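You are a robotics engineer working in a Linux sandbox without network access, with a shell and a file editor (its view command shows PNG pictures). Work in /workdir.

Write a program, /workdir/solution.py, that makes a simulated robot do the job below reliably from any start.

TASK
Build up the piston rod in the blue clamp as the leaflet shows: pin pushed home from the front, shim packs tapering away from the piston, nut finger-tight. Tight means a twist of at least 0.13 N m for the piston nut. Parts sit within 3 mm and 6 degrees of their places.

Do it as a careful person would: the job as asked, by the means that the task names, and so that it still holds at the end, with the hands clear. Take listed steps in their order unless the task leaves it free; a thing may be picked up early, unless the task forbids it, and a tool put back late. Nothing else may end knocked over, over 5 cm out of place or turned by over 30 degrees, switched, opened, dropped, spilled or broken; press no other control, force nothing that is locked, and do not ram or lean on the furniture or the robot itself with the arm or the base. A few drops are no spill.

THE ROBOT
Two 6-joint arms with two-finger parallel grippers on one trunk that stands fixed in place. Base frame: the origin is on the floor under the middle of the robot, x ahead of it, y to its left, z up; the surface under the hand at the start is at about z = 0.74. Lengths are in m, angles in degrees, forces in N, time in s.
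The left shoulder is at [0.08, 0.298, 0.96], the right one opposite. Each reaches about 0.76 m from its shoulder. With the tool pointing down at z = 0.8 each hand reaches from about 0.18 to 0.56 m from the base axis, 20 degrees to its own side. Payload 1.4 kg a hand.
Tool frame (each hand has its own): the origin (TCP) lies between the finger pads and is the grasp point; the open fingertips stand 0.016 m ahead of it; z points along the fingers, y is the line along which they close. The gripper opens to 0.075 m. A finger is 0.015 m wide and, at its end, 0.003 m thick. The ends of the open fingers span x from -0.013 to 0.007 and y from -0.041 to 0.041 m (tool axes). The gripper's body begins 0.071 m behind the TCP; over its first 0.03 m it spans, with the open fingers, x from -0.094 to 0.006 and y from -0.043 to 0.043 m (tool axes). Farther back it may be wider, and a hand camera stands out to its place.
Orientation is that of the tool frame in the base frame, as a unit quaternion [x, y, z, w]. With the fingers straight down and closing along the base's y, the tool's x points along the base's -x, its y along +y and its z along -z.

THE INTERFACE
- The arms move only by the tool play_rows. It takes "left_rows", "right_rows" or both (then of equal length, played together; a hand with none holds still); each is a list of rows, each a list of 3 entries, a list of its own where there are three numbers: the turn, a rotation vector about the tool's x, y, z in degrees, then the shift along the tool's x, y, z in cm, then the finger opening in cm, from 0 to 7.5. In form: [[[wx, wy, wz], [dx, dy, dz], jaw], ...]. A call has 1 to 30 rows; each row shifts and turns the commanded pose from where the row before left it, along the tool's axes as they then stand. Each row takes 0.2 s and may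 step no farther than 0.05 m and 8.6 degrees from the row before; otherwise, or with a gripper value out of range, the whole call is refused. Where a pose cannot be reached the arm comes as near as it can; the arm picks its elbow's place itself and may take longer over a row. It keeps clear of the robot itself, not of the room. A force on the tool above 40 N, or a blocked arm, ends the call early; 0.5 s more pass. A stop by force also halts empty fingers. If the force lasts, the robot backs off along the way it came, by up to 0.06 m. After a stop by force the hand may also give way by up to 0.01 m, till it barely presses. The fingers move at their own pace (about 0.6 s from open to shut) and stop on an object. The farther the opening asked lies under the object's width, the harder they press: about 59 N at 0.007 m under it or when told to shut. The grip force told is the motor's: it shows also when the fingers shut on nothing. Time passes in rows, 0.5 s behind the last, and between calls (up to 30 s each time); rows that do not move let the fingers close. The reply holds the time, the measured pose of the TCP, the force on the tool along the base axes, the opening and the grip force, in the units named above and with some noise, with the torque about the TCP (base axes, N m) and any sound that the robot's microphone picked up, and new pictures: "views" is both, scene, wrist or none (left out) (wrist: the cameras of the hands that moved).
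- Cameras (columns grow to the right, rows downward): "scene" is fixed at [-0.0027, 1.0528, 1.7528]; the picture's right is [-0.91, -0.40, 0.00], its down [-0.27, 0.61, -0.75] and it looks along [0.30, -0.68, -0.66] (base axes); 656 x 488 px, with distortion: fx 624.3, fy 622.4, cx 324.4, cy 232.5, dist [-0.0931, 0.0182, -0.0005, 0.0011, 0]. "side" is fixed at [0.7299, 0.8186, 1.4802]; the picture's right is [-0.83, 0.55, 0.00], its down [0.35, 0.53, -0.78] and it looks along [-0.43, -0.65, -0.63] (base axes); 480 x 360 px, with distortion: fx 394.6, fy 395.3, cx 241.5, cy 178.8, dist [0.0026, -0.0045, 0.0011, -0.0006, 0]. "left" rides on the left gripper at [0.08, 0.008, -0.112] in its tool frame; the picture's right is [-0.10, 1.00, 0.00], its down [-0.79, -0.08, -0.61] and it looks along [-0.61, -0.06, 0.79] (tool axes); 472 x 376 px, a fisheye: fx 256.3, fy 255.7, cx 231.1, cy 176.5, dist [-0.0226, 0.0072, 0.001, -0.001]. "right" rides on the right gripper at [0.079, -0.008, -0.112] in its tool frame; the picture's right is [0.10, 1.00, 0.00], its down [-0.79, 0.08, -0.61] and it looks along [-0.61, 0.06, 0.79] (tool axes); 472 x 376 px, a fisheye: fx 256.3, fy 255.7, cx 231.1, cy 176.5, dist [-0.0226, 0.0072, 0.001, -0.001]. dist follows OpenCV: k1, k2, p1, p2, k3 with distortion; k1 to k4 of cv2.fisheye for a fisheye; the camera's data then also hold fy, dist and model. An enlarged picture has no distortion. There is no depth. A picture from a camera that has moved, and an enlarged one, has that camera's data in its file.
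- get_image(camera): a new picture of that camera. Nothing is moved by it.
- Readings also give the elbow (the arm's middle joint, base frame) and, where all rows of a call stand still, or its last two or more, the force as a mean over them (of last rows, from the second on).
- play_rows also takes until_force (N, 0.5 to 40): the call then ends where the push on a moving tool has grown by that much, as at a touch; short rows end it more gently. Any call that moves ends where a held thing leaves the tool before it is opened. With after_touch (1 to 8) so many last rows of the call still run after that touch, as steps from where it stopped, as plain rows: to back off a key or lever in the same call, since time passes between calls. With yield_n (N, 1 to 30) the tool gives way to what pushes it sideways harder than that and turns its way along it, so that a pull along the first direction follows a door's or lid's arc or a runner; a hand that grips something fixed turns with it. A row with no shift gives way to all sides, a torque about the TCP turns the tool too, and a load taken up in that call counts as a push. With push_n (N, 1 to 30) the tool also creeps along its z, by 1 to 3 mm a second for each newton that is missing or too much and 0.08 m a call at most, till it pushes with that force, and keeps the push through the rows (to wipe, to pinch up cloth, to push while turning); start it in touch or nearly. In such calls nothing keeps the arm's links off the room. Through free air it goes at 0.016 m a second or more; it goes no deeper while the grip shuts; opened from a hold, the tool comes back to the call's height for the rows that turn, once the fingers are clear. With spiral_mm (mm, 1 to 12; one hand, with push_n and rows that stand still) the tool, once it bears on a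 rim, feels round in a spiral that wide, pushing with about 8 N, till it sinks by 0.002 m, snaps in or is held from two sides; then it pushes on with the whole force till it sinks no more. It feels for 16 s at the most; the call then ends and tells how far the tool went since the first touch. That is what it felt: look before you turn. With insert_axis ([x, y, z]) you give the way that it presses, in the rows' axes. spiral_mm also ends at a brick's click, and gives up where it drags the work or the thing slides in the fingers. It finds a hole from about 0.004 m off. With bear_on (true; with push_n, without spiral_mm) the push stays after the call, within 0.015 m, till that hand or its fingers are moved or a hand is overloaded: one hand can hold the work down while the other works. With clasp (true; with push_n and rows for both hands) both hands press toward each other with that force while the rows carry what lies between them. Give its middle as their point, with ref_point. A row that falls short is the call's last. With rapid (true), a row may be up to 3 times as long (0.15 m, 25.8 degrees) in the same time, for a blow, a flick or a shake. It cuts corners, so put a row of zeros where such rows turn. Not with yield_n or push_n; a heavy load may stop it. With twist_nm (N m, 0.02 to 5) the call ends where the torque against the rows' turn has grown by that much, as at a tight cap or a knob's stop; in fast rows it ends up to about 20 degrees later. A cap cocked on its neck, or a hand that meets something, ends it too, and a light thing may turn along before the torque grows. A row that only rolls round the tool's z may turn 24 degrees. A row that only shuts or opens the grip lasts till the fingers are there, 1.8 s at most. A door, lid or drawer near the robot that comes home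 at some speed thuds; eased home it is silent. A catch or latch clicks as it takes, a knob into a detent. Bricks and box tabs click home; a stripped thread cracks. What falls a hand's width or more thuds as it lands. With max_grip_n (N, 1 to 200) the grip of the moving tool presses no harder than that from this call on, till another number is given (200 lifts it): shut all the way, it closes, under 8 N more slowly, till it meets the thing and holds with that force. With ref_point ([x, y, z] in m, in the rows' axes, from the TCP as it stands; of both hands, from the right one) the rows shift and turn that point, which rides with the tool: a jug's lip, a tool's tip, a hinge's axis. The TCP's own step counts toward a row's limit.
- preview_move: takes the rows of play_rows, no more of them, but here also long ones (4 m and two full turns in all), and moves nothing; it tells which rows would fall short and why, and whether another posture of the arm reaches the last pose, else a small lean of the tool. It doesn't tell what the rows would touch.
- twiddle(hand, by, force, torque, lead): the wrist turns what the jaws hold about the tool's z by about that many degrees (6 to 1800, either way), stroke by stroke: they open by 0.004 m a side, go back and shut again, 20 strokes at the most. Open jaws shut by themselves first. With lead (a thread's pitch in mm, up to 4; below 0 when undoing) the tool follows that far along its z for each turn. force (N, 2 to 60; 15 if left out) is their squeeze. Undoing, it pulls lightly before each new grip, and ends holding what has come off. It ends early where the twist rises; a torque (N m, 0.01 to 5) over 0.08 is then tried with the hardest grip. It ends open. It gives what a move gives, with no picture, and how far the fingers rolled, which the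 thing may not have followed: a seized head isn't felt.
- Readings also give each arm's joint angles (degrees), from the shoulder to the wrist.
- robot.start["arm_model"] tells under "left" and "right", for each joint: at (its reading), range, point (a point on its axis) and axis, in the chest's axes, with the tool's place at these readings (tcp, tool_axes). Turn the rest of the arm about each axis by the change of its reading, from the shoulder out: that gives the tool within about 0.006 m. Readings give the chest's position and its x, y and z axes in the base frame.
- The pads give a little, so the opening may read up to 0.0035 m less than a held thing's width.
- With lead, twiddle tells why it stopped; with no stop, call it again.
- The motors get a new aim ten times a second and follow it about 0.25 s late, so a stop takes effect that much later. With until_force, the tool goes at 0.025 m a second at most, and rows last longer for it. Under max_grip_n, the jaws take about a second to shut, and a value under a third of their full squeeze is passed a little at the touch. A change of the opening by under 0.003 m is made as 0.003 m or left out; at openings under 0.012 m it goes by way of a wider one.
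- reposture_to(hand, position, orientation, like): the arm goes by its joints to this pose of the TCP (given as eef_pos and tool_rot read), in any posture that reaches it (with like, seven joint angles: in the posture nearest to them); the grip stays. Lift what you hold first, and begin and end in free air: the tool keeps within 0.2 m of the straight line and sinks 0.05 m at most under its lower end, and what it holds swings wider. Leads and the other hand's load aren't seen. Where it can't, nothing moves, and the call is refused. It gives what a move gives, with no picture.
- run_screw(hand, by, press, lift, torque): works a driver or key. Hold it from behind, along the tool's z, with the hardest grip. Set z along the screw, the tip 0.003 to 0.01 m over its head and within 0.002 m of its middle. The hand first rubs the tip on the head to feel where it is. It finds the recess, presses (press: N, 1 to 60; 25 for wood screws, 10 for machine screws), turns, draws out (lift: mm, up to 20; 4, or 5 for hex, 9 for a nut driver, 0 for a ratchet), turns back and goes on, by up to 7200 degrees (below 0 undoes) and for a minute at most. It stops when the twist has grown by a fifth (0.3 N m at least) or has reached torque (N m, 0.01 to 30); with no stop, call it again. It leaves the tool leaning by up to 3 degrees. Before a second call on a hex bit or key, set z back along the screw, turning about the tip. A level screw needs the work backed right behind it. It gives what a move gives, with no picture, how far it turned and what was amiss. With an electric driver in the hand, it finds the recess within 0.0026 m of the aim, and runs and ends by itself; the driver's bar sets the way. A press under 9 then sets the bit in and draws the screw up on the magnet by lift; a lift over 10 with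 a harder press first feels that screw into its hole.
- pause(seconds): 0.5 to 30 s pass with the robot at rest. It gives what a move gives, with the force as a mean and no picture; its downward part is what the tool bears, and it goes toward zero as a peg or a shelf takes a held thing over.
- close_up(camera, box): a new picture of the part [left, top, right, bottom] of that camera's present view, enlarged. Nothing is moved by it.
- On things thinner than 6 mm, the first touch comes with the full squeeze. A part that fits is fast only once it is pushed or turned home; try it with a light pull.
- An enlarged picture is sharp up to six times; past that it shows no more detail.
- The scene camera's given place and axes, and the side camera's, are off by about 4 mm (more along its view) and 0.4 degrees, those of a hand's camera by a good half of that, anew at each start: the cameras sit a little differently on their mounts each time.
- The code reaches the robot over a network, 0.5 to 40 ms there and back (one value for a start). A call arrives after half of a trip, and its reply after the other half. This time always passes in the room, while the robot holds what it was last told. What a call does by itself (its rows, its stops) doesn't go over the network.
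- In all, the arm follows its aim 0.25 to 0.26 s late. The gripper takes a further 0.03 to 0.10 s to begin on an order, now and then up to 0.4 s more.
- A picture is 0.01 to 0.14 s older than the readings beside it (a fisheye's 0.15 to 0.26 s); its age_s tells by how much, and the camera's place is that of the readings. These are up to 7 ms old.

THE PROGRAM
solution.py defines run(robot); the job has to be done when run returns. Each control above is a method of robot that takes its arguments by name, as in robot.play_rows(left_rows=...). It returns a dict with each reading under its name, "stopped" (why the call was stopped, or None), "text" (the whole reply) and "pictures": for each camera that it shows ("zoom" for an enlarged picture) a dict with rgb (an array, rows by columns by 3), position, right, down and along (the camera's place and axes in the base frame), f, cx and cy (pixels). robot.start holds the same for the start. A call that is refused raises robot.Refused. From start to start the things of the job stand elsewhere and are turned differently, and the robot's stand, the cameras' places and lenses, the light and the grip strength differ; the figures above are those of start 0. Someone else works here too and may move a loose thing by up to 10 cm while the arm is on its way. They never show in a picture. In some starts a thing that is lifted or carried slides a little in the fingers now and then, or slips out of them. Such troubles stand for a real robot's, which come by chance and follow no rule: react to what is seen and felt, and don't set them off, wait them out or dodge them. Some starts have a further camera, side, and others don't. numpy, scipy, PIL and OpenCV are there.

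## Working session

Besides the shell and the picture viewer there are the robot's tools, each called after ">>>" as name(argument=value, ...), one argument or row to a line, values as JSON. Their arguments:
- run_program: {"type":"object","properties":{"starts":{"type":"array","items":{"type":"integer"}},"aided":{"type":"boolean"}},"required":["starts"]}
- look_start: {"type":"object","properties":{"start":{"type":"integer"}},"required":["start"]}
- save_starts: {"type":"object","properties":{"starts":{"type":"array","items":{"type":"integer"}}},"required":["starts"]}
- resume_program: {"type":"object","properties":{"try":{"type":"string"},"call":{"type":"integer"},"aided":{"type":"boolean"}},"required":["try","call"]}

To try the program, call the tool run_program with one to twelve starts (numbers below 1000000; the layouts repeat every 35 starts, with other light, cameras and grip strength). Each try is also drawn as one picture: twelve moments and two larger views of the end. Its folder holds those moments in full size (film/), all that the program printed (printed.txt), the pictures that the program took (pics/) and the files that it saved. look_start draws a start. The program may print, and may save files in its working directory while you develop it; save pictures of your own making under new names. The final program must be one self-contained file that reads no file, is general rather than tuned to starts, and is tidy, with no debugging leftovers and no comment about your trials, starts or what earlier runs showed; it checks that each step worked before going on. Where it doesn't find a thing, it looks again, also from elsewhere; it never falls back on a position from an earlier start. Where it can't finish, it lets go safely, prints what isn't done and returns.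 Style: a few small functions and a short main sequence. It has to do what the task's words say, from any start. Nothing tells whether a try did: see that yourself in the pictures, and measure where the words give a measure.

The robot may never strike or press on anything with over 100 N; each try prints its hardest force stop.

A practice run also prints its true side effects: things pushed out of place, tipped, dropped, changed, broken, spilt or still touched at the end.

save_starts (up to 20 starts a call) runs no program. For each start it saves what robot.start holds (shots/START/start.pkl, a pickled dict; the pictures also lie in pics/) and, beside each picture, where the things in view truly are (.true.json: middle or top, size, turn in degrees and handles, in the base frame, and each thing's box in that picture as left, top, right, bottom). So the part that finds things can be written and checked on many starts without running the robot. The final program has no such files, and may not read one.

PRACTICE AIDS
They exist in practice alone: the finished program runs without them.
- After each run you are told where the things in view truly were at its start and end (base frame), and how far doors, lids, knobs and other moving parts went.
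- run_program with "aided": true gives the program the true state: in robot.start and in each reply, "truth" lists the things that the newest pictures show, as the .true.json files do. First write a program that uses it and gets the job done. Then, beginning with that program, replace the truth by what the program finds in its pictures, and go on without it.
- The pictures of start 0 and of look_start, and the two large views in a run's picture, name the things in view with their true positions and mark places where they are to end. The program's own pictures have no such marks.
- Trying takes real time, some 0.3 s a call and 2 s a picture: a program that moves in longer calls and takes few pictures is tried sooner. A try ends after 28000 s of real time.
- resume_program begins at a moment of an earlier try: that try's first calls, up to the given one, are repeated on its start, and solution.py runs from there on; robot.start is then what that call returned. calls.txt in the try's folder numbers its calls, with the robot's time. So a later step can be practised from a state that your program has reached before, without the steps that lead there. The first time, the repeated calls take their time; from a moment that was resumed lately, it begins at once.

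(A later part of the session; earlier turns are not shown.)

```bash
cd /workdir/dev; cat src/a_core.py src/b_see.py src/c_shapes.py
```

```text
"""Builds up the valved piston rod in the blue clamp."""
import functools
import itertools

import cv2
import numpy as np
from scipy.optimize import least_squares, linear_sum_assignment
from scipy.spatial.transform import Rotation

TABLE = 0.74
EX, EY, UP = np.eye(3)
norm = np.linalg.norm


class Trouble(Exception):
    """A step could not be done."""


# ---------------------------------------------------------------- geometry

def unit(v):
    return v / norm(v, axis=-1, keepdims=True)


def turn(vector):
    """Rotation matrix of a rotation vector in degrees."""
    return cv2.Rodrigues(np.radians(np.asarray(vector, float)))[0]


def turn_of(R):
    """Rotation vector, in degrees, of a rotation matrix."""
    sine = np.array([R[2, 1] - R[1, 2], R[0, 2] - R[2, 0], R[1, 0] - R[0, 1]]) / 2
    return np.degrees(sine / (norm(sine) + 1e-15) * np.arctan2(norm(sine), (np.trace(R) - 1) / 2))


def bearing(v):
    return np.degrees(np.arctan2(v[1], v[0]))


def angle_gap(a, b):
    return abs((a - b + 180) % 360 - 180)


def elevation(v):
    return np.degrees(np.arctan2(v[2], norm(v[:2])))


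def level(p, z):
    return np.array([p[0], p[1], z])


class Pose:
    """A rigid placement; calling it maps points, @ chains placements."""

    def __init__(self, p=(0, 0, 0), R=np.eye(3)):
        self.p, self.R = np.array(p, float), R

    def __call__(self, points):
        return np.asarray(points, float) @ self.R.T + self.p

    def __matmul__(self, other):
        return Pose(self(other.p), self.R @ other.R)

    def __add__(self, shift):
        return Pose(self.p + shift, self.R)

    @property
    def inv(self):
        return Pose(-self.R.T @ self.p, self.R.T)


def attitude(heading, lean, bank=0):
    """Fingers leaning from straight down toward a heading, hand camera underneath."""
    return turn(UP * heading) @ turn(EX * bank) @ turn(EY * -lean) @ np.diag([-1.0, 1, -1])


# -------------------------------------------------------------- kinematics

UPPER, FORE, WRIST, HAND, OFFSET, BEND = 0.264, 0.2522, 0.074, 0.1663, 0.044, 13.77
LOW, HIGH = np.array([[-140, -85, 30, -85, -85, -114], [140, 115, 172, 85, 85, 114]])


def joints_for(root, tool):
    w = tool([-OFFSET, 0, -HAND]) - root
    back = turn(UP * -bearing(w))
    (u, _, v), (x, _, z) = back @ w, (back @ tool.R).T
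    pitch = np.arctan2(z[0], -z[2])
    x0 = np.array([-np.cos(pitch), 0, -np.sin(pitch)])
    u, v = u - 0.02 - WRIST * np.sin(pitch), v + WRIST * np.cos(pitch)
    d = np.hypot(u, v)
    elbow, rise = np.degrees(np.arccos(np.clip(
        [(UPPER ** 2 + FORE ** 2 - d * d) / (2 * UPPER * FORE),
         (UPPER ** 2 + d * d - FORE ** 2) / (2 * UPPER * d)], -1, 1)))
    rise += bearing((u, v))
    return np.array([bearing(w), 90 - rise, 180 + BEND - elbow,
                     rise + elbow - 90 - BEND - np.degrees(pitch),
                     np.degrees(np.arcsin(z[1])), bearing((x @ x0, x @ np.cross(z, x0)))])


def chain(root, q):
    """The tool's pose, and the shoulder, elbow and the two wrist points."""
    upper, fore, pitch, swing, roll = np.radians(
        [90 - q[1], 90 + BEND - q[1] - q[2], 180 - q[1] - q[2] - q[3], q[4], q[5]])
    base = Pose(root, turn(UP * q[0]))
    points = base(np.cumsum([[0.02, 0, 0], [UPPER * np.cos(upper), 0, UPPER * np.sin(upper)],
                             [FORE * np.cos(fore), 0, FORE * np.sin(fore)],
                             [WRIST * np.sin(pitch), 0, -WRIST * np.cos(pitch)]], 0))
    s, c = np.sin(pitch), np.cos(pitch)
    z = np.array([s * np.cos(swing), np.sin(swing), -c * np.cos(swing)])
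    x0, y0 = np.array([-c, 0, -s]), np.array([-s * np.sin(swing), np.cos(swing), c * np.sin(swing)])
    R = base.R @ np.array([x0 * np.cos(roll) + y0 * np.sin(roll), y0 * np.cos(roll) - x0 * np.sin(roll), z]).T
    return Pose(points[3] + R @ [OFFSET, 0, HAND], R), points


# ------------------------------------------------------------------ vision

def camera_pose(picture):
    u, _, v = np.linalg.svd(np.array([picture["right"], picture["down"], picture["along"]]).T)
    return Pose(picture["position"], u @ v)


class View:
    """A picture with its lens and the place that it was taken from."""

    def __init__(self, picture, pose=None):
        self.lens, self.rgb, self.pose = picture, picture["rgb"], pose or camera_pose(picture)
        self.soft = cv2.GaussianBlur(np.sqrt(self.rgb.astype(np.float32) + 4), (0, 0), 0.9)
        self.clear = np.pad(np.ones(np.array(self.rgb.shape[:2]) - 8, np.uint8), 4)

    def project(self, points):
        lens, c = self.lens, self.pose.inv(points)
        xy = c[..., :2] / np.maximum(c[..., 2:], 1e-3)
        r, k = norm(xy, axis=-1, keepdims=True) + 1e-9, lens.get("dist")
        if lens.get("model") == "fisheye":
            t = np.arctan(r)
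            xy = xy * t * np.polyval([*k[::-1], 1], t * t) / r
        elif k is not None:
            xy = xy * np.polyval([k[1], k[0], 1], np.minimum(r, 1) ** 2)
        return xy * [lens["f"], lens.get("fy", lens["f"])] + [lens["cx"], lens["cy"]]

    def on_plane(self, pixel, z):
        """Where a pixel of an enlarged picture meets a level plane."""
        ray = self.pose.R @ [pixel[0] - self.lens["cx"], pixel[1] - self.lens["cy"], self.lens["f"]]
        return self.pose.p + ray * (z - self.pose.p[2]) / ray[2]

    def hide(self, corners):
        """Notes that a convex thing is in the way."""
        if len(corners):
            hull = cv2.convexHull(self.project(corners).astype(np.int32))
            cv2.polylines(cv2.fillConvexPoly(self.clear, hull, 0), [hull], True, 0, 7)

    def inside(self, pixels):
        return sample(self.clear, pixels) > 0

    def colours(self, points):
        return sample(self.rgb, self.project(points)).astype(np.float32)


def sample(image, pixels):
    grid = pixels.reshape(-1, pixels.shape[-2], 2).astype(np.float32)
    values = cv2.remap(image, grid, None, cv2.INTER_LINEAR, borderMode=cv2.BORDER_REPLICATE)
    return values.reshape(*pixels.shape[:-1], *image.shape[2:])


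# Outlines are arrays of rows [point, tangent].

def line(a, b, n=10):
    a, b = np.array(a, float), np.array(b, float)
    return np.hstack([a + (b - a) * np.linspace(0.08, 0.92, n)[:, None], np.tile(unit(b - a), (n, 1))])


def circle(centre, radius, n=32, axes=(EX, EY)):
    a = (np.arange(n)[:, None] + 0.5) * 2 * np.pi / n
    return np.hstack([centre + radius * (np.cos(a) * axes[0] + np.sin(a) * axes[1]),
                      np.cos(a) * axes[1] - np.sin(a) * axes[0]])


def polygon(corners, z, n=10):
    return np.vstack([line(level(a, z), level(b, z), n) for a, b in zip(corners, np.roll(corners, 1, 0))])


def oblong(a, b):
    return np.array([[a, b], [-a, b], [-a, -b], [a, -b]])


def prism(corners, low, high, eye, n=10):
    """The visible edges of an upright prism with anticlockwise corners."""
    ahead = np.roll(corners, -1, 0)
    seen = ((ahead - corners)[:, ::-1] * [1, -1] * (eye[:2] - corners)).sum(1) > 0
    edges = [polygon(corners, high, n)]
    edges += [line(level(a, low), level(b, low), n) for a, b in zip(corners[seen], ahead[seen])]
    edges += [line(level(a, low), level(a, high), n) for a in corners[seen | np.roll(seen, 1)]]
    return np.vstack(edges)


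def turned(*profile, sides=48):
    """The corners of a solid that is turned about z, from pairs of diameter and height in mm."""
    return np.vstack([circle(UP * z / 1000, d / 2000, sides)[:, :3] for d, z in profile])


def puck(diameter, low, high, bevel=0.6, sides=48):
    inner = diameter - 2 * bevel
    return turned((inner, low), (diameter, low + bevel), (diameter, high - bevel), (inner, high), sides=sides)


def silhouette(pieces, eye, step=0.0008):
    """The outline of convex pieces taken together, each given by its corners."""
    axes = np.linalg.svd([np.vstack(pieces).mean(0) - eye])[2]

    def flat(points):
        seen = (points - eye) @ axes.T
        return (seen[:, 1:] / seen[:, :1] * norm(eye)).astype(np.float32)

    loops = [piece[cv2.convexHull(flat(piece), returnPoints=False)[:, 0]] for piece in pieces]
    outlines = []
    for loop in loops:
        closed = np.vstack([loop, loop[:1]])
        run = np.r_[0, np.cumsum(norm(np.diff(flat(closed), axis=0), axis=1))]
        marks = np.arange(step / 2, run[-1], step)
        points = np.array([np.interp(marks, run, axis) for axis in closed.T]).T
        others = [flat(other) for other in loops if other is not loop]
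        free = [all(cv2.pointPolygonTest(other, spot, False) < 0 for other in others) for spot in flat(points).tolist()]
        outlines.append(np.hstack([points, unit(np.diff(closed, axis=0))[np.searchsorted(run, marks) - 1]])[free])
    return np.vstack(outlines)


def near_arcs(rims, eye):
    """The near halves of circles about z, from pairs of diameter and height in mm."""
    arcs = np.vstack([circle(UP * z / 1000, d / 2000, int(2 * d)) for d, z in rims])
    return arcs[unit(arcs[:, :2]) @ unit(eye[:2]) > 0.1]


def wire(path, radius, eye):
    """The outline of a round wire that runs along a path."""
    along, sight = unit(np.gradient(path, axis=0)), unit(path - eye)
    aside = unit(np.cross(along, sight)) * radius
    outline = np.vstack([np.hstack([path + aside, along]), np.hstack([path - aside, along])])
    rays, gaps = unit(outline[:, :3] - eye), path - outline[:, None, :3]
    depth = np.einsum("ijk,ik->ij", gaps, rays)
    return outline[~((depth < 0.001) & ((gaps ** 2).sum(2) - depth ** 2 < (0.93 * radius) ** 2)).any(1)]


def unhidden(outline, eye, corner, opposite):
    """The part of an outline that a box does not hide."""
    start, way = outline[:, :3], eye - outline[:, :3] + 1e-12
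    a, b = (np.array(corner) + 4e-4 - start) / way, (np.array(opposite) - 4e-4 - start) / way
    return outline[np.maximum(np.minimum(a, b).max(1), 0) > np.maximum(a, b).min(1)]


def traced(view, shape, pose):
    """The points of a shape's outline, their pixels and their normals in the picture."""
    outline = shape(pose.inv(view.pose.p))
    points = pose(outline[:, :3])
    pixels = view.project(points)
    normals = unit(view.project(points + 1e-4 * outline[:, 3:] @ pose.R.T) - pixels + 1e-9)[:, ::-1] * [1, -1]
    keep = view.inside(pixels)
    return points[keep], pixels[keep], normals[keep]


def rarity(normals):
    """Weights that give the few edges of one direction as much say as the many of another."""
    weights = (normals @ np.linalg.inv(normals.T @ normals / len(normals) + 0.03 * np.eye(2)) * normals).sum(1)
    return weights / weights.mean()


def contrast(view, pixels, normals):
    return norm(sample(view.soft, pixels + normals) - sample(view.soft, pixels - normals), axis=-1)


def slants(image, blur):
    """The direction of the edges at each pixel, as cosine and sine of twice its angle."""
    gy, gx = np.gradient(image, axis=(0, 1))
    slant = cv2.GaussianBlur(np.stack([gx * gx - gy * gy, 2 * gx * gy, gx * gx + gy * gy], 2).sum(3), (0, 0), blur)
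    return slant[..., :2] / (slant[..., 2:] + 0.008 / blur)


def search(view, shape, poses, reach):
    """Of these poses, shifted across the view by up to reach, the one that lies best on edges."""
    scale = view.lens["f"] / view.pose.inv(poses[len(poses) // 2].p)[2]
    step = max(1.2, reach * scale / 18)
    shifts = np.mgrid[-18:19, -18:19].reshape(2, -1).T * step
    shifts = shifts[norm(shifts, axis=1) <= reach * scale]
    slant, best = slants(view.soft, step / 2.5), (-np.inf, poses[0])
    for pose in poses:
        points, pixels, normals = traced(view, shape, pose)
        if len(points) >= 12:
            (x, y), found = (normals * np.sqrt(rarity(normals))[:, None]).T, sample(slant, pixels + shifts[:, None])
            scores = (found[..., 0] @ (x * x - y * y) + found[..., 1] @ (2 * x * y)) / len(points)
            if scores.max() > best[0]:
                across = shifts[scores.argmax()] * view.pose.inv(points.mean(0))[2] / view.lens["f"]
                best = scores.max(), pose + view.pose.R[:, :2] @ across
    return best[1]


def fit(view, shape, pose, spread, reach=5.0, prior=None):
    """Moves a shape onto the picture's edges. spread is the doubt about its turn (degrees) and
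    its place (m) along its own axes. Gives the pose and the share of the outline that was met."""
    prior, share, stiff = prior or pose, 0.0, np.diag(1.0 / np.square(spread))
    for window in np.geomspace(reach, 1.6, 7):
        points, pixels, normals = traced(view, shape, pose)
        if len(points) < 12:
            return pose, 0.0
        steps = np.arange(-np.ceil(window) - 2, np.ceil(window) + 2.1, 0.5)
        edge = contrast(view, pixels[:, None] + steps[:, None] * normals[:, None], normals[:, None] * 0.7)
        left, middle, right = edge[:, :-2], edge[:, 1:-1], edge[:, 2:]
        merit = (middle > left) * (middle >= right) * np.sqrt(middle) * np.exp(-0.5 * (steps[1:-1] / window) ** 2)
        at = np.arange(len(points)), merit.argmax(1)
        gap = steps[1:-1][at[1]] + 0.25 * (left - right)[at] / np.minimum((left - 2 * middle + right)[at], -1e-6)
        trust, weight = np.clip((middle[at] - 0.12) / 0.4, 0, 1) * (merit[at] > 0), rarity(normals)
        moves = [np.cross(axis, points - pose.p) * np.pi / 180 for axis in pose.R.T] + list(pose.R.T)
        J = np.array([((view.project(points + 1e-5 * m) - pixels) * normals).sum(1) * 1e5 for m in moves]).T
        home, x = prior.inv @ pose, np.zeros(6)
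        for _ in range(5):
            weighted = J.T * (weight * trust / (1 + ((gap - J @ x) / (0.4 * window)) ** 2) ** 2)
            x = np.linalg.solve(weighted @ J + stiff, weighted @ gap - stiff @ np.r_[turn_of(home.R), home.p])
        pose = pose @ Pose(x[3:], turn(x[:3]))
        share = np.mean(weight * (trust > 0.3) * (abs(gap - J @ x) < 1.3))
    return pose, share


def locate(view, shape, guess, spread, angles=(0,), axis=UP):
    """Finds a shape near a guess, whose doubt is spread, trying it at some angles about an axis of its own.
    Gives its pose and the share of its outline that was met."""
    toward = unit(guess.p - view.pose.p)
    deep = 2.5 * norm(toward @ guess.R * spread[3:])
    pose = search(view, shape, [Pose(guess.p + toward * step, guess.R @ turn(axis * angle)) for angle in angles
                                for step in np.linspace(-deep, deep, 2 * int(deep / 0.005) + 3)], 2.5 * max(spread[3:]))
    prior = Pose(guess.p, pose.R)
    pose = fit(view, shape, pose, spread, 4, prior)[0]
    pose = search(view, shape, [Pose(pose.p + toward * step, turn(view.pose.R[:, 0] * nod) @ pose.R)
                                for step in np.linspace(-0.009, 0.009, 13) for nod in (-1.2, 0, 1.2)], 0.0015)
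    return fit(view, shape, pose, spread, 2.5, prior)


def blob(mask):
    """The middle and the area of a mask's largest patch."""
    count, _, stats, middles = cv2.connectedComponentsWithStats(mask.astype(np.uint8))
    k = 1 + stats[1:, 4].argmax() if count > 1 else 0
    return middles[k], stats[k, 4] * (count > 1)


def is_blue(rgb):
    r, g, b = np.moveaxis(rgb.astype(float), -1, 0)
    return (b > 1.55 * r + 6) & (b > 1.3 * g + 4)


def unlikeness(rgb, colour):
    """How far colours lie from a given one; 1 is about what lighting accounts for."""
    r, g, b = np.moveaxis(np.log((rgb + 10.0) / (np.array(colour) + 10.0)), -1, 0)
    tint = 0.1 + 0.12 * np.ptp(np.log(colour))
    return np.sqrt(((r + g + b) / 1.1) ** 2 + ((r - g) / tint) ** 2 + ((b - g) / tint) ** 2)


# ------------------------------------------------------------------ shapes

BLOCK, POCKET = np.array([0.022, 0.028, 0.060]), np.array([0.0105, 0.0125])
PIN_HEIGHT = 0.046


def clamp_shape(eye):
    """The clamp, from the middle of its foot; the pin goes in along x."""
    edges = [circle(level(bolt, 0.011), 0.00745, 16) for bolt in oblong(0.039, 0.059)]
    edges += [prism(oblong(0.05, 0.07), 0, 0.0095, eye), prism(oblong(*BLOCK[:2] - 2e-4), 0.01, BLOCK[2], eye),
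              polygon(oblong(*POCKET), BLOCK[2], 6), circle([-BLOCK[0], 0, PIN_HEIGHT], 0.0049, 12, (EY, UP))]
    return unhidden(np.vstack(edges), eye, BLOCK * [-1, -1, 0], BLOCK)


def see_clamp(view, guess):
    """The clamp's pose in an enlarged picture, or None."""
    middle, area = blob(is_blue(view.rgb))
    if area < 500:
        return None
    guess = guess + (view.on_plane(middle, TABLE + 0.04) - guess(UP * 0.04))
    toward, pivot = unit(guess.p - view.pose.p), Pose(UP * 0.04)
    tries = [guess @ pivot @ Pose(guess.R.T @ toward * far, turn(guess.R.T @ toward * roll)) @ pivot.inv
             for far in np.linspace(-0.036, 0.036, 7) for roll in (-5, -2.5, 0, 2.5, 5)]
    pose = search(view, clamp_shape, tries, 0.006)
    for reach in (9, 4):
        pose, share = fit(view, clamp_shape, pose, [5] * 3 + [0.02] * 3, reach)
    return pose if share > 0.55 else None


def fingers_shape(width):
    """The outline of both fingertips in the tool's frame."""
    tip = [[-0.0187, 0, -0.001], [-0.003, 0, 0.016], [0.007, 0, 0.016], [0.007, 0.0025, 0.016], [0.007, 0.006, -0.002]]
    ends = [(np.array(tip) + EY * width / 2) * [1, side, 1] for side in (1, -1)]
    outline = np.vstack([line(a, b, 8) for end in ends for a, b in zip(end, end[1:])])
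    return lambda eye: outline


SEAT, SHOULDER, TIP, POCKET_DEPTH = 0.035, 0.159, 0.203, 0.026
EYE, KNOB, PIN_LENGTH = np.array([0.010, 0.012, 0.028]), 0.030, 0.048
PIN = [piece[:, [2, 0, 1]] for piece in (puck(22, -30, 0, 2.2), turned((9.5, 0), (9.5, 44.8), (5.3, 48)))]


def eye_shape(eye, length=0.055):
    """The rod's lower end, from the middle of its foot; the cross hole lies along x."""
    neck = silhouette([puck(20.2, 28, 33.8, 0.3), turned((14, 34), (14, 158))], eye, 0.0025)
    hole = circle([np.sign(eye[0]) * EYE[0], 0, 0.012], 0.0053, 12, (EY, UP))
    block = unhidden(prism(oblong(*EYE[:2]), 0, EYE[2], eye), eye, EYE * [-1, -1, 0], EYE)
    block = unhidden(block, eye, [-0.0085, -0.0085, 0], [0.0085, 0.0085, SEAT + 0.01])
    return np.vstack([block, hole, neck[(neck[:, 2] < length) & (neck[:, 2] > 0.029)]])


def stand_shape(eye):
    """The rod's lower end in the socket of its stand."""
    rod, socket = eye_shape(eye), np.array([0.0150, 0.0164, 0.0171])
    return np.vstack([unhidden(rod, eye, socket * [-1, -1, -1], socket), prism(oblong(*socket[:2]), -0.0017, socket[2], eye)])


def tip_shape(covered):
    """The rod's upper end, from its tip, as far as it stands out of what is built up."""
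    pieces = [turned((14, -100), (14, -44.8), (12.4, -44)), turned((10, -44), (10, -14)),
              turned((9.7, -14), (9.7, -1), (7.8, 0))]

    def shape(eye):
        outline = silhouette(pieces, eye, 0.001)
        return outline[outline[:, 2] > max(covered + 0.004, 0.145) - TIP]
    return shape


def pin_shape(eye):
    """The pin, from the front of its knob; it points along x."""
    return np.vstack([silhouette(PIN, eye), circle(EX * -KNOB, 0.0088, 24, (EY, UP))])
```

```bash
cd /workdir/dev; cat src/d_arm.py
```

```text
# -------------------------------------------------------------------- arms

OPEN, GRASP, STIFFNESS = 0.075, np.array([0.002, 0, 0.0105]), np.array([80, 80, 80, 15, 12, 10])


def hand_at(point, heading, lean):
    """The hand's pose with the middle of its pads at a point."""
    R = attitude(heading, lean)
    return Pose(point - R @ GRASP, R)


def lattice(low, high, step=0.011):
    axes = [np.linspace(a, b, int(np.ceil((b - a) / step)) + 1) for a, b in zip(low, high)]
    return np.stack(np.meshgrid(*axes), -1).reshape(-1, 3)


FINGER = np.vstack([lattice([back, 0, z], [0.007, thick, z]) for z, back, thick in [
    (0.016, -0.004, 0.003), (0.006, -0.013, 0.006), (-0.005, -0.023, 0.009), (-0.018, -0.035, 0.012),
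    (-0.032, -0.048, 0.016), (-0.045, -0.072, 0.02), (-0.057, -0.094, 0.023), (-0.069, -0.094, 0.023)]])
BODY = np.vstack([lattice([-0.094, -0.043, -0.09], [0.006, 0.043, -0.071]),
                  lattice([-0.074, -0.03, -0.15], [-0.014, 0.03, -0.1], 0.015),
                  lattice([-0.005, -0.02, -0.133], [0.098, 0.02, -0.112], 0.015)])


class Solid:
    """An upright block with rounded corners that stands on the table."""

    def __init__(self, pose, top, radius=0.0, half=(0, 0)):
        self.pose, self.top, self.radius, self.half = pose, top, radius, np.array(half)

    def distance(self, points):
        out = abs(self.pose.inv(points)[:, :2]) - self.half
        aside = norm(np.maximum(out, 0), axis=1) + np.minimum(out.max(1), 0) - self.radius
        return np.maximum(aside, points[:, 2] - self.top)


TRUNK = [Solid(Pose(), 0.857, half=(0.162, 0.44))] + [Solid(Pose([0.06, y, 0]), 0.99, 0.09) for y in (-0.3, 0.3)]
TOP = Solid(Pose([0.7, 0, 0]), TABLE, half=(0.6, 1.0))
HEADROOM = Solid(Pose([0.7, 0, 0]), 0.976, half=(0.4, 1.0))
UNKNOWN = Solid(Pose([0.6, 0, 0]), 0.95, half=(0.4, 1.0))


def reachable(q, spare=0):
    return bool((q > LOW + spare).all() and (q < HIGH - spare).all())


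def between(a, b, step):
    """Postures on the way from a to b, a coarse choice first."""
    way = np.linspace(a, b, int(np.ceil(abs(b - a).max() / step)) + 1)[1:]
    return np.vstack([way[4::8], np.delete(way, np.s_[4::8], 0)])


class Arm:
    """One arm. Poses are true ones: the readings, corrected by the joint offsets found in calibration."""

    def __init__(self, robot, name, side):
        self.robot, self.name, self.side, self.jaw = robot, name, side, OPEN
        self.root = self.nominal = np.array([0.06, 0.3 * side, 0.96])
        self.offsets, self.skew, self.part, self.held = np.zeros(6), Pose(), None, None
        self.note(robot.start)
        self.aim = self.read
        self.lens = robot.start["pictures"].get(name) or robot.get_image(camera=name)["pictures"][name]
        self.mount = self.read.inv @ camera_pose(self.lens)

    def note(self, reply):
        self.width, self.force, self.torque = (np.array(reply[self.name + key]) for key in ("_grip_width", "_contact_force", "_torque"))
        self.read = Pose(reply[self.name + "_eef_pos"], Rotation.from_quat(reply[self.name + "_tool_rot"]).as_matrix())
        if self.part and (self.width < 0.5 * self.part.width or "left the tool" in (reply.get("stopped") or "")):
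            self.part.astray = True
            self.part, self.aim = None, self.read
            raise Trouble("it slipped out of the fingers")
        return reply

    @property
    def load(self):
        """The corners of the part that is held, in the tool's frame."""
        return self.held(np.vstack(self.part.pieces)[::3]) if self.part else np.zeros((0, 3))

    @property
    def joints(self):
        return joints_for(self.nominal, self.read) + self.offsets

    @property
    def tool(self):
        return self.pose_at(self.joints)

    def pose_at(self, q):
        return chain(self.root, q)[0]

    def posture(self, tool):
        return joints_for(self.root, tool)

    def as_read(self, tool):
        return chain(self.nominal, self.posture(tool) - self.offsets)[0]

    def clearance(self, q, solids, jaw=None, load=None):
        """How near the arm and its load come to a solid or the robot's trunk, or the hand's body to the table."""
        tool, links = chain(self.root, q)
        finger = FINGER + EY * (jaw or max(self.jaw, self.width)) / 2
        hand = np.vstack([BODY, finger, finger * [1, -1, 1], self.load if load is None else load])
        limbs = np.vstack([np.linspace(links[1], links[2], 12), np.linspace(links[2], links[3], 4)])
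        points, girth = np.vstack([tool(hand), limbs]), np.r_[np.zeros(len(hand)), [0.04] * 11, [0.058] * 5]
        lowest, as_read = (points[:, 2] - girth).min(), chain(self.nominal, q - self.offsets)[0](hand)
        gaps = [solid.distance(points) - girth for solid in solids if solid.top > lowest - 0.04]
        return np.concatenate(gaps + [solid.distance(as_read) for solid in TRUNK] + [points[:len(BODY), 2] - TABLE]).min()

    def play(self, poses, **options):
        """Commands these poses, one a row. Tells why it was stopped, if it was."""
        for first in range(0, len(poses), 30):
            batch = poses[first:first + 30]
            steps = [a.inv @ b for a, b in zip([self.aim] + batch, batch)]
            rows = [[turn_of(step.R).round(5).tolist(), (step.p * 100).round(5).tolist(), self.jaw * 100] for step in steps]
            reply = self.note(self.robot.play_rows(**{self.name + "_rows": rows}, **options))
            self.aim = self.read if reply["stopped"] or "out of reach" in reply["text"] else batch[-1]
            if reply["stopped"]:
                return reply["stopped"]

    def follow(self, path):
        """Goes through a list of postures, keeping the lead that makes up for the weight of a load."""
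        sag = UP * np.clip(self.aim.p[2] - self.read.p[2], 0, 0.03 * bool(self.part))
        poses, last = [], joints_for(self.nominal, self.aim + -sag)
        for q in np.clip(np.array(path) - self.offsets, LOW, HIGH):
            if abs(q - last).max() > 0.01:
                fine = [chain(self.nominal, a)[0] for a in np.linspace(last, q, 9)]
                steps = [a.inv @ b for a, b in zip(fine, fine[1:])]
                count = 8 * max(max(norm(step.p) / 0.046, norm(turn_of(step.R)) / 7.5) for step in steps)
                poses += [chain(self.nominal, a)[0] + sag for a in np.linspace(last, q, int(count) + 2)[1:]]
                last = q
        return self.play(poses)

    def shift(self, way, spin=np.zeros(3), pace=0.01, **options):
        """Moves the command along a straight line."""
        shares = np.linspace(0, 1, int(max(norm(way) / pace, norm(spin) / 5)) + 2)[1:]
        return self.play([Pose(self.aim.p + way * s, turn(spin * s) @ self.aim.R) for s in shares], **options)

    def move(self, goal, **options):
        """Goes straight to a pose, keeping the lead that the command has over the soft joints."""
        goal = self.as_read(goal)
        spin = turn_of(goal.R @ self.read.R.T)
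        return self.shift(goal.p - self.read.p, spin * (norm(spin) > 0.6), **options)

    def settle(self, goal, within):
        """Repeats a move until friction leaves the hand near enough. Tells whether nothing kept it away."""
        lead = self.aim.p - self.read.p
        for _ in range(8):
            stopped = self.move(goal)
            miss, strain = norm((self.tool.p - goal.p) * [1, 1, 0.5]), self.aim.p - self.read.p - lead
            if not stopped and norm(strain) > 0.025 and miss > 0.004:
                self.shift(-strain)
                break
            if stopped or miss < within:
                break
        return miss < within + 0.003

    def glide(self, goal, step):
        """Goes straight to a pose in steps, each of which makes up for the sideways error of the last."""
        axis = unit(goal.p - self.tool.p)
        for _ in range(int(norm(goal.p - self.tool.p) / step) + 8):
            left = (goal.p - self.tool.p) @ axis
            if left < 0.001 or self.move(goal + axis * -max(left - step, 0)):
                return

    def bracing(self, axis):
        """The sideways lead that keeps the soft arm from skidding, for each unit by which it presses along an axis."""
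        tool, q = self.tool, self.joints
        levers = np.array([self.pose_at(q + nudge).p - tool.p for nudge in np.eye(6) / 10])
        give = levers.T / STIFFNESS @ levers @ axis
        return 0.8 * (give / (give @ axis) - axis)

    def stir(self, axis, radius):
        """Feels round in a circle."""
        angles, across = np.arange(1, 16) * 0.6, np.linalg.svd([axis])[2][1:]
        loop = radius * np.interp(angles, [0, 1.8, 8, 9.6], [0, 1, 1, 0]) * [np.cos(angles), np.sin(angles)]
        return self.play([self.aim + aside for aside in loop.T @ across] + [self.aim])

    def slide(self, goal, axis, lead, stirs=()):
        """Pushes along an axis toward a pose. Where the command runs ahead by lead, it feels round with each
        of the stirs in turn, and then eases off. Gives what is left of the way."""
        start, asked, braced, stirs, bracing = self.tool.p, 0, 0, list(stirs), self.bracing(axis)
        while True:
            gap, done = goal.p - self.tool.p, (self.tool.p - start) @ axis
            left, aside, lag = gap @ axis, gap - gap @ axis * axis, asked - done
            if left < 0.0012 or (lag > lead and not (stirs and left > 0.003)):
                break
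            more = 0 if lag > lead else min(left + 0.001, 0.003 if done < 0.008 or lag > 0.003 else 0.012)
            brace = max(lag + more * (lag > 0.003) - 0.002, 0)
            way = axis * more + bracing * (brace - braced) + aside * (1 - 0.0012 / max(norm(aside), 0.0012))
            asked, braced = asked + more, brace
            if self.shift(way, pace=0.0065) or (not more and self.stir(axis, stirs.pop(0))):
                return (goal.p - self.tool.p) @ axis
        if lag > 0.004:
            self.shift(axis * (0.002 - lag) - bracing * braced)
        return left

    def back_off(self):
        self.shift(unit(level(self.tool.R[:, 2], 0)) * -0.04 + UP * 0.04, pace=0.015)

    def swing(self, centre, lean, heading, step=20, **options):
        """Sets the jaws, then turns to a heading about the upright through centre, by step degrees a row."""
        start = bearing(self.tool.R[:, 2])
        headings = np.linspace(start, heading, int(abs(heading - start) / (step + 0.5)) + 2)[1:]
        return self.play([self.aim] + [self.as_read(hand_at(centre, h, lean)) for h in headings], rapid=True, **options)

    def grip(self, jaw, force=200):
        self.jaw = jaw
        self.play([self.aim] * 3, max_grip_n=force)

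    def release(self, jaw):
        self.part = None
        self.grip(jaw)

    def ascent(self, q, height, radius):
        """The postures on a straight way up to a height and to a radius from the shoulder, as far as the arm allows."""
        tool = self.pose_at(q)
        out = level(tool.p - self.root, 0)
        for r in np.arange(radius or norm(out), 0.15, -0.02):
            way = unit(out) * (r - norm(out)) + UP * max(0, height - tool.p[2])
            if reachable(self.posture(tool + way)):
                shares = np.linspace(0, 1, int(np.ceil(norm(way) / 0.08)) + 1)
                return [np.clip(self.posture(tool + way * share), LOW, HIGH) for share in shares]
        return [q]

    def route(self, goal, solids):
        """A short way to a posture that keeps clear of the solids: up, across and down."""
        ends = [(q, self.clearance(q, solids) - 0.004) for q in (self.joints, goal)]
        ups, downs = ({tuple(map(tuple, self.ascent(q, height, radius))) for radius in (None, 0.42, 0.3)
                       for height in (0, 0.83, 0.88, 0.95, 1.03, 1.08, 1.14)} for q, _ in ends)
        ways = sorted((up + down[::-1] for up in ups for down in downs), key=lambda way: abs(np.diff(way, axis=0)).max(1).sum())

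        @functools.cache
        def is_clear(a, b, margin):
            return all(self.clearance(q, solids) > min([margin] + [least + 0.001 * abs(q - end).max() for end, least in ends])
                       for q in between(np.array(a), np.array(b), 2.0))

        for margin, way in itertools.product((0.03, 0.015, 0.006), ways):
            if all(is_clear(a, b, margin) for a, b in zip(way, way[1:])):
                return way[1:]
        raise Trouble("no clear way for the %s arm" % self.name)

    def travel(self, goal, solids):
        if self.follow(self.route(self.posture(goal), solids + [TOP])):
            raise Trouble("the %s arm met something on its way" % self.name)

    def park(self, solids):
        home = Pose([0.22, 0.42 * self.side, 1.03], attitude(30 * self.side, 20))
        if norm(self.tool.p - home.p) > 0.04:
            self.travel(home, solids)

    def look(self, point, half, behind=False):
        """An enlarged picture of what lies within half (m) of a point, which may be behind the hand and its load."""
        self.note(self.robot.pause(seconds=0.5))
        camera, size = self.tool @ self.skew @ self.mount, np.array(self.lens["rgb"].shape[1::-1])
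        reach = np.clip(self.lens["f"] * half / norm(point - camera.p), 30, 180)
        middle = np.clip(View(self.lens, camera).project(point), reach, size - reach)
        box = [int(v) for v in np.r_[middle - reach, middle + reach]]
        view = View(self.robot.close_up(camera=self.name, box=box)["pictures"]["zoom"], camera)
        finger = FINGER[FINGER[:, 2] > -0.05] + EY * self.width / 2
        for corners in (finger, finger * [1, -1, 1], self.load) if behind else ():
            view.hide(self.tool(corners))
        return view


# ------------------------------------------------------------- calibration

def find_fingertips(arm):
    """Corrects the hand camera's place by where it sees the fingertips."""
    view = arm.look(arm.tool(UP * 0.016), 0.055)
    pose, share = locate(view, fingers_shape(arm.width), arm.tool, [0.05] * 3 + [0.004] * 3)
    #~ log('tips',fmt(arm.tool.inv@pose),round(share,2))
    if share > 0.7:
        arm.mount = arm.mount + -arm.tool.inv(pose.p)
    return share > 0.7


def viewpoints(arm, target, banks=(0,)):
    """The postures, high above the table, from which the target is in plain view, steepest first."""
    ray, outward = unit(np.array([-0.28, 0, 0.96])), bearing(target - arm.root)
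    for lean, aside, bank, height in itertools.product(range(-15, 46, 10), (0, 20, -20, 45, -45, 70, -70), banks, (1.13, 1.08)):
        R = attitude(outward + aside, lean, bank)
        tool = Pose(target + R @ ray * (height - target[2]) / (R @ ray)[2] - R @ arm.mount.p, R)
        q = arm.posture(tool)
        if reachable(q, 4) and tool.p[0] > 0.2 and tool.p[1] * arm.side > -0.1 and arm.clearance(q, [HEADROOM], OPEN) > 0.02:
            yield q


def varied(postures, count):
    """Some postures that are as unlike as can be."""
    chosen = postures[:1]
    while len(chosen) < min(count, len(postures)):
        chosen.append(max(postures, key=lambda q: min(norm((q - c) * [2, 2, 1.5, 1, 1, 0.6]) for c in chosen)))
    return chosen


def calibrate(arms, sightings, clamp):
    """Finds the arms' joint offsets and roots at which all sightings of the clamp agree. Gives the clamp's pose."""
    doubt = np.tile([0.7, 1, 1, 4, 4, 4, 7, 7, 2, 0.3, 0.3, 0.3], 2)

    def unpack(x):
        for arm, errors in zip(arms, x[:24].reshape(2, 12)):
            arm.offsets, arm.root, arm.skew = errors[:6], arm.nominal + errors[6:9] / 1000, Pose(R=turn(errors[9:]))
        return Pose(level(x[24:] / 1000, TABLE), turn(UP * x[26]))

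    def misfit(x):
        home, errors = unpack(x).inv, [x[:24] / doubt]
        for arm, q, seen in sightings:
            error = home @ arm.pose_at(q + arm.offsets) @ arm.skew @ arm.mount @ seen
            errors.append(np.r_[1000 * error(UP * 0.03) - UP * 30, 4 * turn_of(error.R)])
        return np.concatenate(errors)

    return unpack(least_squares(misfit, np.r_[np.zeros(24), clamp.p[:2] * 1000, 0], loss="soft_l1").x)


def rough_clamp(pictures):
    """Where the largest blue thing stands."""
    grid = lattice([0.25, -0.2, 0.785], [0.7, 0.25, 0.785], 0.003)
    grid = grid.reshape(-1, len(np.unique(grid[:, 0])), 3)
    votes = sum(cv2.blur(is_blue(View(picture).colours(grid)).astype(np.float32), (17, 19)) for picture in pictures.values())
    return Pose(level(grid[np.unravel_index(votes.argmax(), votes.shape)], TABLE))


def measure_arms(arms, clamp):
    """Lets each arm view the clamp from all round, and calibrates by that. Gives the clamp's pose."""
    sightings = []
    for arm in arms:
        fingers_seen, count = False, len(sightings)
        for q in varied([q for q in viewpoints(arm, clamp(UP * 0.03), (0, 15, -15)) if abs(q[5]) < 70], 8):
            arm.travel(arm.pose_at(q), [UNKNOWN])
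            fingers_seen = fingers_seen or find_fingertips(arm)
            view = arm.look(clamp(UP * 0.03), 0.115)
            seen = see_clamp(view, clamp)
            if seen:
                sightings.append((arm, arm.joints - arm.offsets, view.pose.inv @ seen))
                clamp = calibrate(arms, sightings, clamp)
        arm.park([UNKNOWN])
        #~ log('cal',arm.name,fingers_seen,len(sightings)-count,clamp.p,arm.offsets.round(1))
        if len(sightings) < count + 3:
            raise Trouble("the clamp was not found")
    #~ log('cal worst',np.max([abs(np.r_[e(UP*.03)*1000-UP*30,turn_of(e.R)]) for e in [clamp.inv@arm.pose_at(q+arm.offsets)@arm.skew@arm.mount@seen for arm,q,seen in sightings]],0).round(1))
    return clamp
```

```bash
cd /workdir/dev; cat src/e_parts.py src/f_find.py
```

```text
# ------------------------------------------------------------------- parts

PEG, SOFT = TABLE + 0.022, 8


class Part:
    """A thing to be fitted. Sizes are given in mm; pose is where it was last seen, and astray tells that it may
    have fallen. It goes along way, by depth from its first touch, to its home, which is reckoned from the rod's
    tip or from the clamp. It can rest with its axis at the given tilts."""

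    ringed, on_rod, spins, all_spins, rolls, symmetries = True, True, (0,), (0,), (0,), None
    leans, way, axis, sunk = (45, 40, 50, 35, 53, 30, 56, 25, 20), -UP, UP, 0.006
    floors = (TABLE + 0.003, PEG - 0.004, TABLE + BLOCK[2])

    def __init__(self, name, diameter, height, bore, colour, rest=TABLE, squeeze=25, pieces=None, rims=None, under=None):
        self.name, self.colour, self.rest, self.squeeze = name, colour, rest, squeeze
        self.pose, self.astray, self.on_stand, self.recess = None, False, rest > TABLE, 0
        self.radius, self.width, self.height = diameter / 2000, diameter / 1000, height / 1000
        self.pieces = pieces or [puck(diameter, 0, height)]
        self.rims = rims or [(diameter, height - 0.6), (diameter - 1.2, height), (bore, height)]
        self.sided, self.under = bool(under), under or [(d, height - z) for d, z in self.rims]
        self.face = np.array([d for d, z in self.rims if z > height - 0.3]) / 2000
        self.crown, self.core = UP * self.height, UP * min(self.height / 2, 0.0125)
        self.middle = self.bulk = self.crown / 2
        self.tilts = (0, 20, 45, 70, 90) + (110, 135, 160, 180) * self.sided

    def shape(self, eye):
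        return np.vstack([silhouette(self.pieces, eye), near_arcs(self.rims if eye[2] > 0 else self.under, eye)])

    def resting(self, eye):
        return self.shape(eye)

    def fitted(self, eye):
        outline = self.shape(eye)
        return outline[outline[:, 2] > self.recess - 0.0002]

    def squeezed(self, width):
        """Its shape between the fingers."""
        squash = np.tile([1, min(1, (width + 0.0006) / self.width) if self.squeeze <= SOFT else 1, 1], 2)
        return lambda eye: self.shape(eye / squash[:3]) * squash

    def off_colour(self, view, pose):
        return unlikeness(view.colours(pose(circle(self.crown, self.face.mean())[:, :3])).mean(0), self.colour)

    def corners(self, pose=None):
        return (pose or self.pose)(np.vstack(self.pieces))

    def laid(self, spot, R):
        """Its pose when it rests, turned by R, with its middle over a spot."""
        return Pose(level(spot - R @ self.middle, spot[2] - self.corners(Pose(R=R))[:, 2].min()), R)

    def righted(self, pose):
        """The same placement, told the right way up if both sides are alike."""
        return pose @ Pose(self.crown, turn(EX * 180)) if self.ringed and not self.sided and pose.R[2, 2] < 0 else pose

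    @property
    def span(self):
        return norm(self.corners(Pose(-self.bulk)), axis=1).max()

    @property
    def erect(self):
        return abs(elevation(self.pose.R @ self.axis)) > 60

    @property
    def ready(self):
        """Whether it lies so that it can go straight to its place."""
        return elevation(self.pose.R[:, 2]) > 82

    @property
    def thin(self):
        """Whether the fingertips have to touch what it lies on."""
        return not self.on_stand and self.height < 0.0075 and self.erect

    @property
    def hold(self):
        """The point that is taken between the pads."""
        core = self.pose(self.core)
        return level(core, max(core[2], self.corners()[:, 2].min() + (0.003 if self.on_stand else 0.0095)))

    def headings(self, outward):
        """The headings at which the fingers close across it."""
        return outward + np.arange(-130, 131, 10) if self.erect else bearing(self.pose.R @ self.axis) + np.array([0, 180])

    def awkwardness(self, axis, outward):
        """How much is left to do when it is set down with its axis so."""
        if not self.sided:
            return 90 - abs(elevation(axis))
        return min(90 - elevation(axis), 40 + abs(elevation(axis)) + angle_gap(bearing(-axis), outward) / 8)

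    def stages(self, tool, held):
        """The stretches of its way, each from an edge on which it may catch, as far as the hand can go along."""
        c, s, hold = -tool.R[2, 2], -tool.R[2, 0], held.inv(GRASP)[2]
        room = min((0.0815 - 0.005 * s) / c, 0.096 * s + 0.0815 * c - 0.004) - 0.009 + hold
        end = min(self.depth - max(0.0115 - hold, 0.003), room)
        return [(0, 0.008), (TIP - SHOULDER, end)] if end > TIP - SHOULDER else [(0, end)]

    def solid(self):
        corners = self.corners()
        middle = (corners.min(0) + corners.max(0)) / 2
        return Solid(Pose(middle), corners[:, 2].max(), norm((corners - middle)[:, :2], axis=1).max())

    def stand(self):
        """What it is kept on."""
        return [Solid(self.pose, PEG + 0.005, 0.008)]


class Spring(Part):
    spins = all_spins = range(0, 360, 30)
    rolls = (0, 90)
    turns = np.linspace(-2.35, 2.35, 140)
    path = np.c_[9.76 * np.cos(2 * np.pi * turns), 9.76 * np.sin(2 * np.pi * turns),
                 np.interp(turns, [-2.35, -1.47, 1.47, 2.35], [1.3, 2.85, 27.15, 28.7])] / 1000

    def shape(self, eye):
        return wire(self.path, 0.00174, eye)


class Nut(Part):
    spins, all_spins = range(-20, 31, 10), range(0, 60, 10)
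    home, depth, seat = Pose(UP * -0.005), 0.005, Pose(UP * -0.012)

    def __init__(self):
        super().__init__("nut", 19.6, 9, (), (160, 140, 72), pieces=[puck(19.6, 0, 9, 0.9, 6)], rims=[(17, 9), (10, 9)])
        self.width = 0.017

    def shape(self, eye):
        if eye[2] < self.middle[2]:
            return self.shape(eye * [1, 1, -1] + self.crown) * [1, 1, -1, 1, 1, -1] + np.r_[self.crown, 0, 0, 0]
        corners = circle(np.zeros(3), 0.001, 6)[:, :2]
        flanks = prism(9.8 * corners, 0.00085, 0.00815, eye, 9)
        flanks = flanks[(flanks[:, 2] < 0.008) | (flanks[:, :2] @ eye[:2] > 0)]
        return np.vstack([flanks, polygon(8.83 * corners, 0.009, 8), polygon(6.08 * corners, 0.009, 5)])

    def headings(self, outward):
        return bearing(self.pose.R[:, 0]) + np.arange(-150, 151, 60) if self.erect else super().headings(outward)

    def stages(self, tool, held):
        return [(0, self.depth)]


class Rod(Part):
    ringed, on_rod, spins, symmetries, sunk = False, False, (-6, -3, 0, 3, 6), (0, 180), 0.02
    home, depth, ready, thin = Pose(UP * (BLOCK[2] - POCKET_DEPTH)), POCKET_DEPTH, True, False
    shape = staticmethod(eye_shape)

    def __init__(self):
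        pieces = [turned(*[(20 if z < 40 else 14, z) for z in range(0, 205, 12)], sides=8)]
        super().__init__("rod", 14, 204, 0, (175, 185, 202), TABLE + 0.01, squeeze=200, pieces=pieces)
        self.middle, self.bulk, self.core = UP * 0.025, UP * 0.02, UP * 0.066
        self.tilts, self.rolls, self.floors = (90,), (0, 90), (TABLE + 0.005,)

    @property
    def leans(self):
        return (57, 55, 60) if self.erect else (-33, -30, -27)

    def resting(self, eye):
        return stand_shape(eye) if self.on_stand else eye_shape(eye, 0.13)

    def fitted(self, eye):
        outline = eye_shape(eye)
        return outline[outline[:, 2] > POCKET_DEPTH + 0.001]

    def off_colour(self, view, pose):
        return 0

    def awkwardness(self, axis, outward):
        return 3 * abs(elevation(axis)) + abs(angle_gap(bearing(axis), outward) - 95) / 4

    def stages(self, tool, held):
        return [(0, self.depth + 0.001)]

    def stand(self):
        return []


class Pin(Part):
    ringed, on_rod, spins, all_spins, symmetries = False, False, (-6, -3, 0, 3, 6), range(-180, 180, 8), (0,)
    leans, way, axis = (38, 42, 22, 19, 17), EX, EX
    home, depth, socket = Pose([-BLOCK[0], 0, PIN_HEIGHT]), PIN_LENGTH, Pose([0.009, 0.1, -0.022])
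    shape = staticmethod(pin_shape)

    def __init__(self):
        super().__init__("pin", 22, 22, 0, (175, 55, 55), TABLE + 0.032, squeeze=200, pieces=PIN, rims=[(1, 22), (16, 22)])
        self.crown, self.middle, self.core = np.array([-0.015, 0, 0.009]), EX * 0.005, np.array([-0.023, 0, 0.003])
        self.bulk, self.tilts, self.floors = EX * -0.015, (5, 25, -20, -90), self.floors[:2]

    @property
    def ready(self):
        return abs(elevation(self.pose.R[:, 0])) < 15

    def fitted(self, eye):
        outline = pin_shape(eye)
        return outline[outline[:, 0] < 0]

    def awkwardness(self, axis, outward):
        return 2 * abs(elevation(axis)) + angle_gap(bearing(axis), outward) / 4

    def stages(self, tool, held):
        return [(0, min(self.depth + 0.001, 0.081 - (tool.R @ [-0.096, 0, -0.0815])[0]))]

    def stand(self):
        return [Solid(self.pose @ Pose([0.009, 0.05, 0]), TABLE + 0.011, half=(0.05, 0.1)),
                Solid(self.pose @ self.socket, TABLE + 0.028, half=(0.015, 0.017)),
                Solid(self.pose @ Pose(EX * 0.005), TABLE + 0.026, half=(0.022, 0.012))]


def shims(name, diameter, colour):
    return Part(name, diameter, 2, (), colour, PEG, pieces=[puck(diameter, 0, 1.75, 0)], rims=[(diameter, 1.75), (9.9, 1.75)])


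def rings():
    """What goes on the rod, in the leaflet's order."""
    black, blue, silver = (46, 49, 54), (50, 82, 175), (175, 185, 202)
    return [Part("bump washer", 38, 3, 15.9, black, PEG),
            Part("bump rubber", 36, 30, (), (205, 178, 118), squeeze=SOFT,
                 rims=[(36, 11.4), (31.3, 12), (23, 30), (15.8, 30)], under=[(34.8, 0), (15.8, 0)],
                 pieces=[puck(36, 0, 11.9), turned((31.3, 12), (24.1, 29.4), (22.9, 30))]),
            Part("end cover", 46, 12, 15.9, (178, 64, 64), under=[(41.8, 0), (15.9, 0)],
                 pieces=[turned((41.8, 0), (43, 0.6), (46, 11.4), (44.8, 12))]),
            Part("seal head", 40, 22, (), silver, rims=[(28.6, 22), (38.8, 22), (40, 11.45), (40.7, 8.1)],
                 under=[(15.9, 0), (38.8, 0), (40, 11.45), (40.7, 8.1)], pieces=[puck(40, 0, 22), puck(40.7, 8.1, 11.4, 0.1)]),
            Part("rod seal", 26, 9, 16.5, (90, 125, 116), squeeze=SOFT),
            Part("seal keeper", 32, 3, 15.9, (182, 110, 67), PEG),
            Spring("spring", 23, 30, 16, (70, 95, 155), squeeze=15),
            Part("spring collar", 28, 9, 15.9, (222, 225, 230)),
            Part("stop plate", 30, 4, 11.3, (160, 146, 86), PEG),
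            shims("small blue shims", 23, blue),
            shims("large blue shims", 35, blue),
            Part("piston", 40, 14, (), (90, 94, 102), rims=[(11.5, 14), (38.8, 14), (40.3, 3.1), (40.3, 11.1)]),
            shims("large silver shims", 35, silver),
            shims("medium silver shims", 28, silver),
            shims("small silver shims", 21, silver),
            Part("nut washer", 19, 4, 11, black, PEG)]


def stacked(parts):
    """Gives the rings their homes. The seal sits in a recess, and the stop plate on the rod's shoulder."""
    top = SEAT
    for part in parts:
        part.recess = 0.004 * (part.name == "rod seal")
        top = SHOULDER if part.name == "stop plate" else top - part.recess
        part.home, part.depth, top = Pose(UP * (top - TIP)), TIP - top, top + part.height
    return parts


# ----------------------------------------------------------------- finding

TILE, CELL = 0.16, 0.0012


def overhead(view, z):
    """A view laid flat on a level plane: the points, their colours and whether they are seen."""
    points = lattice(level(view.target - TILE, z), level(view.target + TILE, z), CELL)
    points = points.reshape(int(np.sqrt(len(points))), -1, 3)
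    pixels = view.project(points)
    return points, sample(view.soft, pixels), cv2.erode(sample(view.clear, pixels), np.ones((15, 15))) > 0


def peaks(score, least):
    return (score == cv2.dilate(score, np.ones((21, 21)))) & (score > least)


def likely_spots(view, part):
    """The spots in a view that look like the top of a part that lies as it was laid out, with their likelihoods."""
    points, soft, seen = overhead(view, part.rest + part.crown[2])
    slant, (y, x) = slants(soft, 0.6), np.mgrid[-21:22, -21:22] * CELL + 1e-9
    r = np.hypot(x, y)
    rims = sum(np.exp(-((r - radius) / CELL) ** 2) for radius in part.face)
    face = abs(r - part.face.mean()) < np.ptp(part.face) * 0.4
    if part.ringed:
        edges = sum(cv2.filter2D(slant[..., k], -1, rims * way / r ** 2 / rims.sum()) for k, way in enumerate((x * x - y * y, 2 * x * y)))
    else:
        around = abs(r - 0.023) < 0.002
        edges = 0.8 - cv2.filter2D(1.0 * (unlikeness(soft ** 2 - 4, part.colour) < 2), -1, around / around.sum())
    score = edges - 0.12 * unlikeness(cv2.filter2D(soft ** 2 - 4, -1, face / face.sum()), part.colour) - 9.0 * ~seen
    best = peaks(score, 0.25)
    return [(likelihood, level(spot, part.rest), view) for likelihood, spot in zip(score[best], points[best])]


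def sightings_of(views, part, plate):
    """Tries a part's outline at the likeliest spots beside the clamp's plate. Gives rows of score, part and pose."""
    tried, doubt = [], 0.002 + 0.5 * norm(part.crown[:2])
    for likelihood, spot, view in sorted((spot for view in views for spot in likely_spots(view, part)), key=lambda row: -row[0]):
        if (len(tried) < 9 and sum(norm(spot - other) < 0.03 for other in tried) < 2
                and plate.distance(level(spot, TABLE)[None]) > 0.005):
            tried.append(spot)
            pose, share = locate(view, part.resting, Pose(spot), [0.7, 0.7, 8, doubt, doubt, 0.003], part.all_spins)
            stayed = bool(part.pose) and norm(pose.p - part.pose.p) < 0.012
            yield share + 0.5 * likelihood - 0.1 * part.off_colour(view, pose) + 0.1 * stayed, part, pose


def find_parts(views, parts, plate):
    """The poses of those parts that the views show lying as they were laid out."""
    sightings = sorted((row for part in parts for row in sightings_of(views, part, plate)), key=lambda row: -row[0])
    pegged, places, best = [pose.p for _, part, pose in sightings if part.rest == PEG][:12], [], {}
    for score, part, pose in sightings:
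        if part.rest == PEG and len(pegged) > 6:
            score -= 0.3 * (norm(pose.p - np.median(pegged, 0)) > 0.2)
        place = next((k for k, p in enumerate(places) if norm((pose.p - p)[:2]) < 0.025), len(places))
        places += [pose.p] * (place == len(places))
        best.setdefault((parts.index(part), place), (score, Pose(level(pose.p, part.rest), pose.R)))
        #~ DEBUG.append((part.name,score,pose))
    gains = np.zeros((len(parts), len(places)))
    for cell, (score, _) in best.items():
        gains[cell] = max(score - 0.75, 0)
    return {parts[i]: best[i, k][1] for i, k in zip(*linear_sum_assignment(-gains)) if gains[i, k] > 0}


def odd_spots(view, earlier, part):
    """The spots where something of a part's colour stands out, above all if an earlier view does not show it.
    Gives rows of weight, spot and the place that it was seen from."""
    (points, now, seen), (_, then, _) = overhead(view, TABLE + 0.01), overhead(earlier, TABLE + 0.01)
    then, play = then * np.median((now / then)[seen], 0), np.ones((7, 7))
    plain = cv2.medianBlur((now * 15).astype(np.uint8), 51) / 15
    odd, new = (np.clip(norm(now - usual, axis=2) - 0.3, 0, 1)
                for usual in (plain, np.clip(now, cv2.erode(then, play), cv2.dilate(then, play))))
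    alike = np.exp(-(unlikeness(now ** 2 - 4, part.colour) / 3) ** 2)
    score = cv2.GaussianBlur(odd * (0.1 + new) * alike * seen, (0, 0), max(part.radius, 0.012) / CELL / 1.5)
    best = peaks(score, 0.02)
    return [(weight, spot, view.pose.p) for weight, spot in zip(score[best], points[best])]


def recognise(views, part, spot, eye):
    """How a part rests, in any way, near the line from eye through spot. Gives a score and the pose."""
    def placed(R, floor):
        height = part.laid(UP * floor, R)(part.bulk)[2]
        return Pose(spot + (eye - spot) * (height - spot[2]) / (eye[2] - spot[2]) - R @ part.bulk, R)

    found, step = [], min(15, 0.25 / min(part.span, 0.085))
    for tilt, spin, half in itertools.product(part.tilts, part.rolls, (0, 180)):
        headings, sway = (np.arange(half, half + 180, step), 10) if tilt % 180 else ([half], 1)
        tries = [placed(turn(UP * heading) @ turn(EY * tilt) @ turn(part.axis * spin), floor)
                 for heading in headings for floor in part.floors]
        pose = fit(views[0], part.resting, search(views[0], part.resting, tries, 0.015), [sway, sway, 10] + [0.008] * 3, 9)[0]
        pose, share = locate(views[0], part.resting, pose, [sway / 2, sway / 2, 5] + [0.002] * 3, part.all_spins if part.ringed else (0,))
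        shares = [share] + [locate(view, part.resting, pose, [1] * 3 + [0.004] * 3)[1] for view in views[1:] if share > 0.4]
        found.append((np.mean(shares) - 0.07 * part.off_colour(views[0], pose) + 0.04 * (sway == 1), part.righted(pose)))
        #~ DEBUG.append((tilt,spin,half,np.round(shares,2),found[-1]))
    return max(found, key=lambda row: row[0])
```

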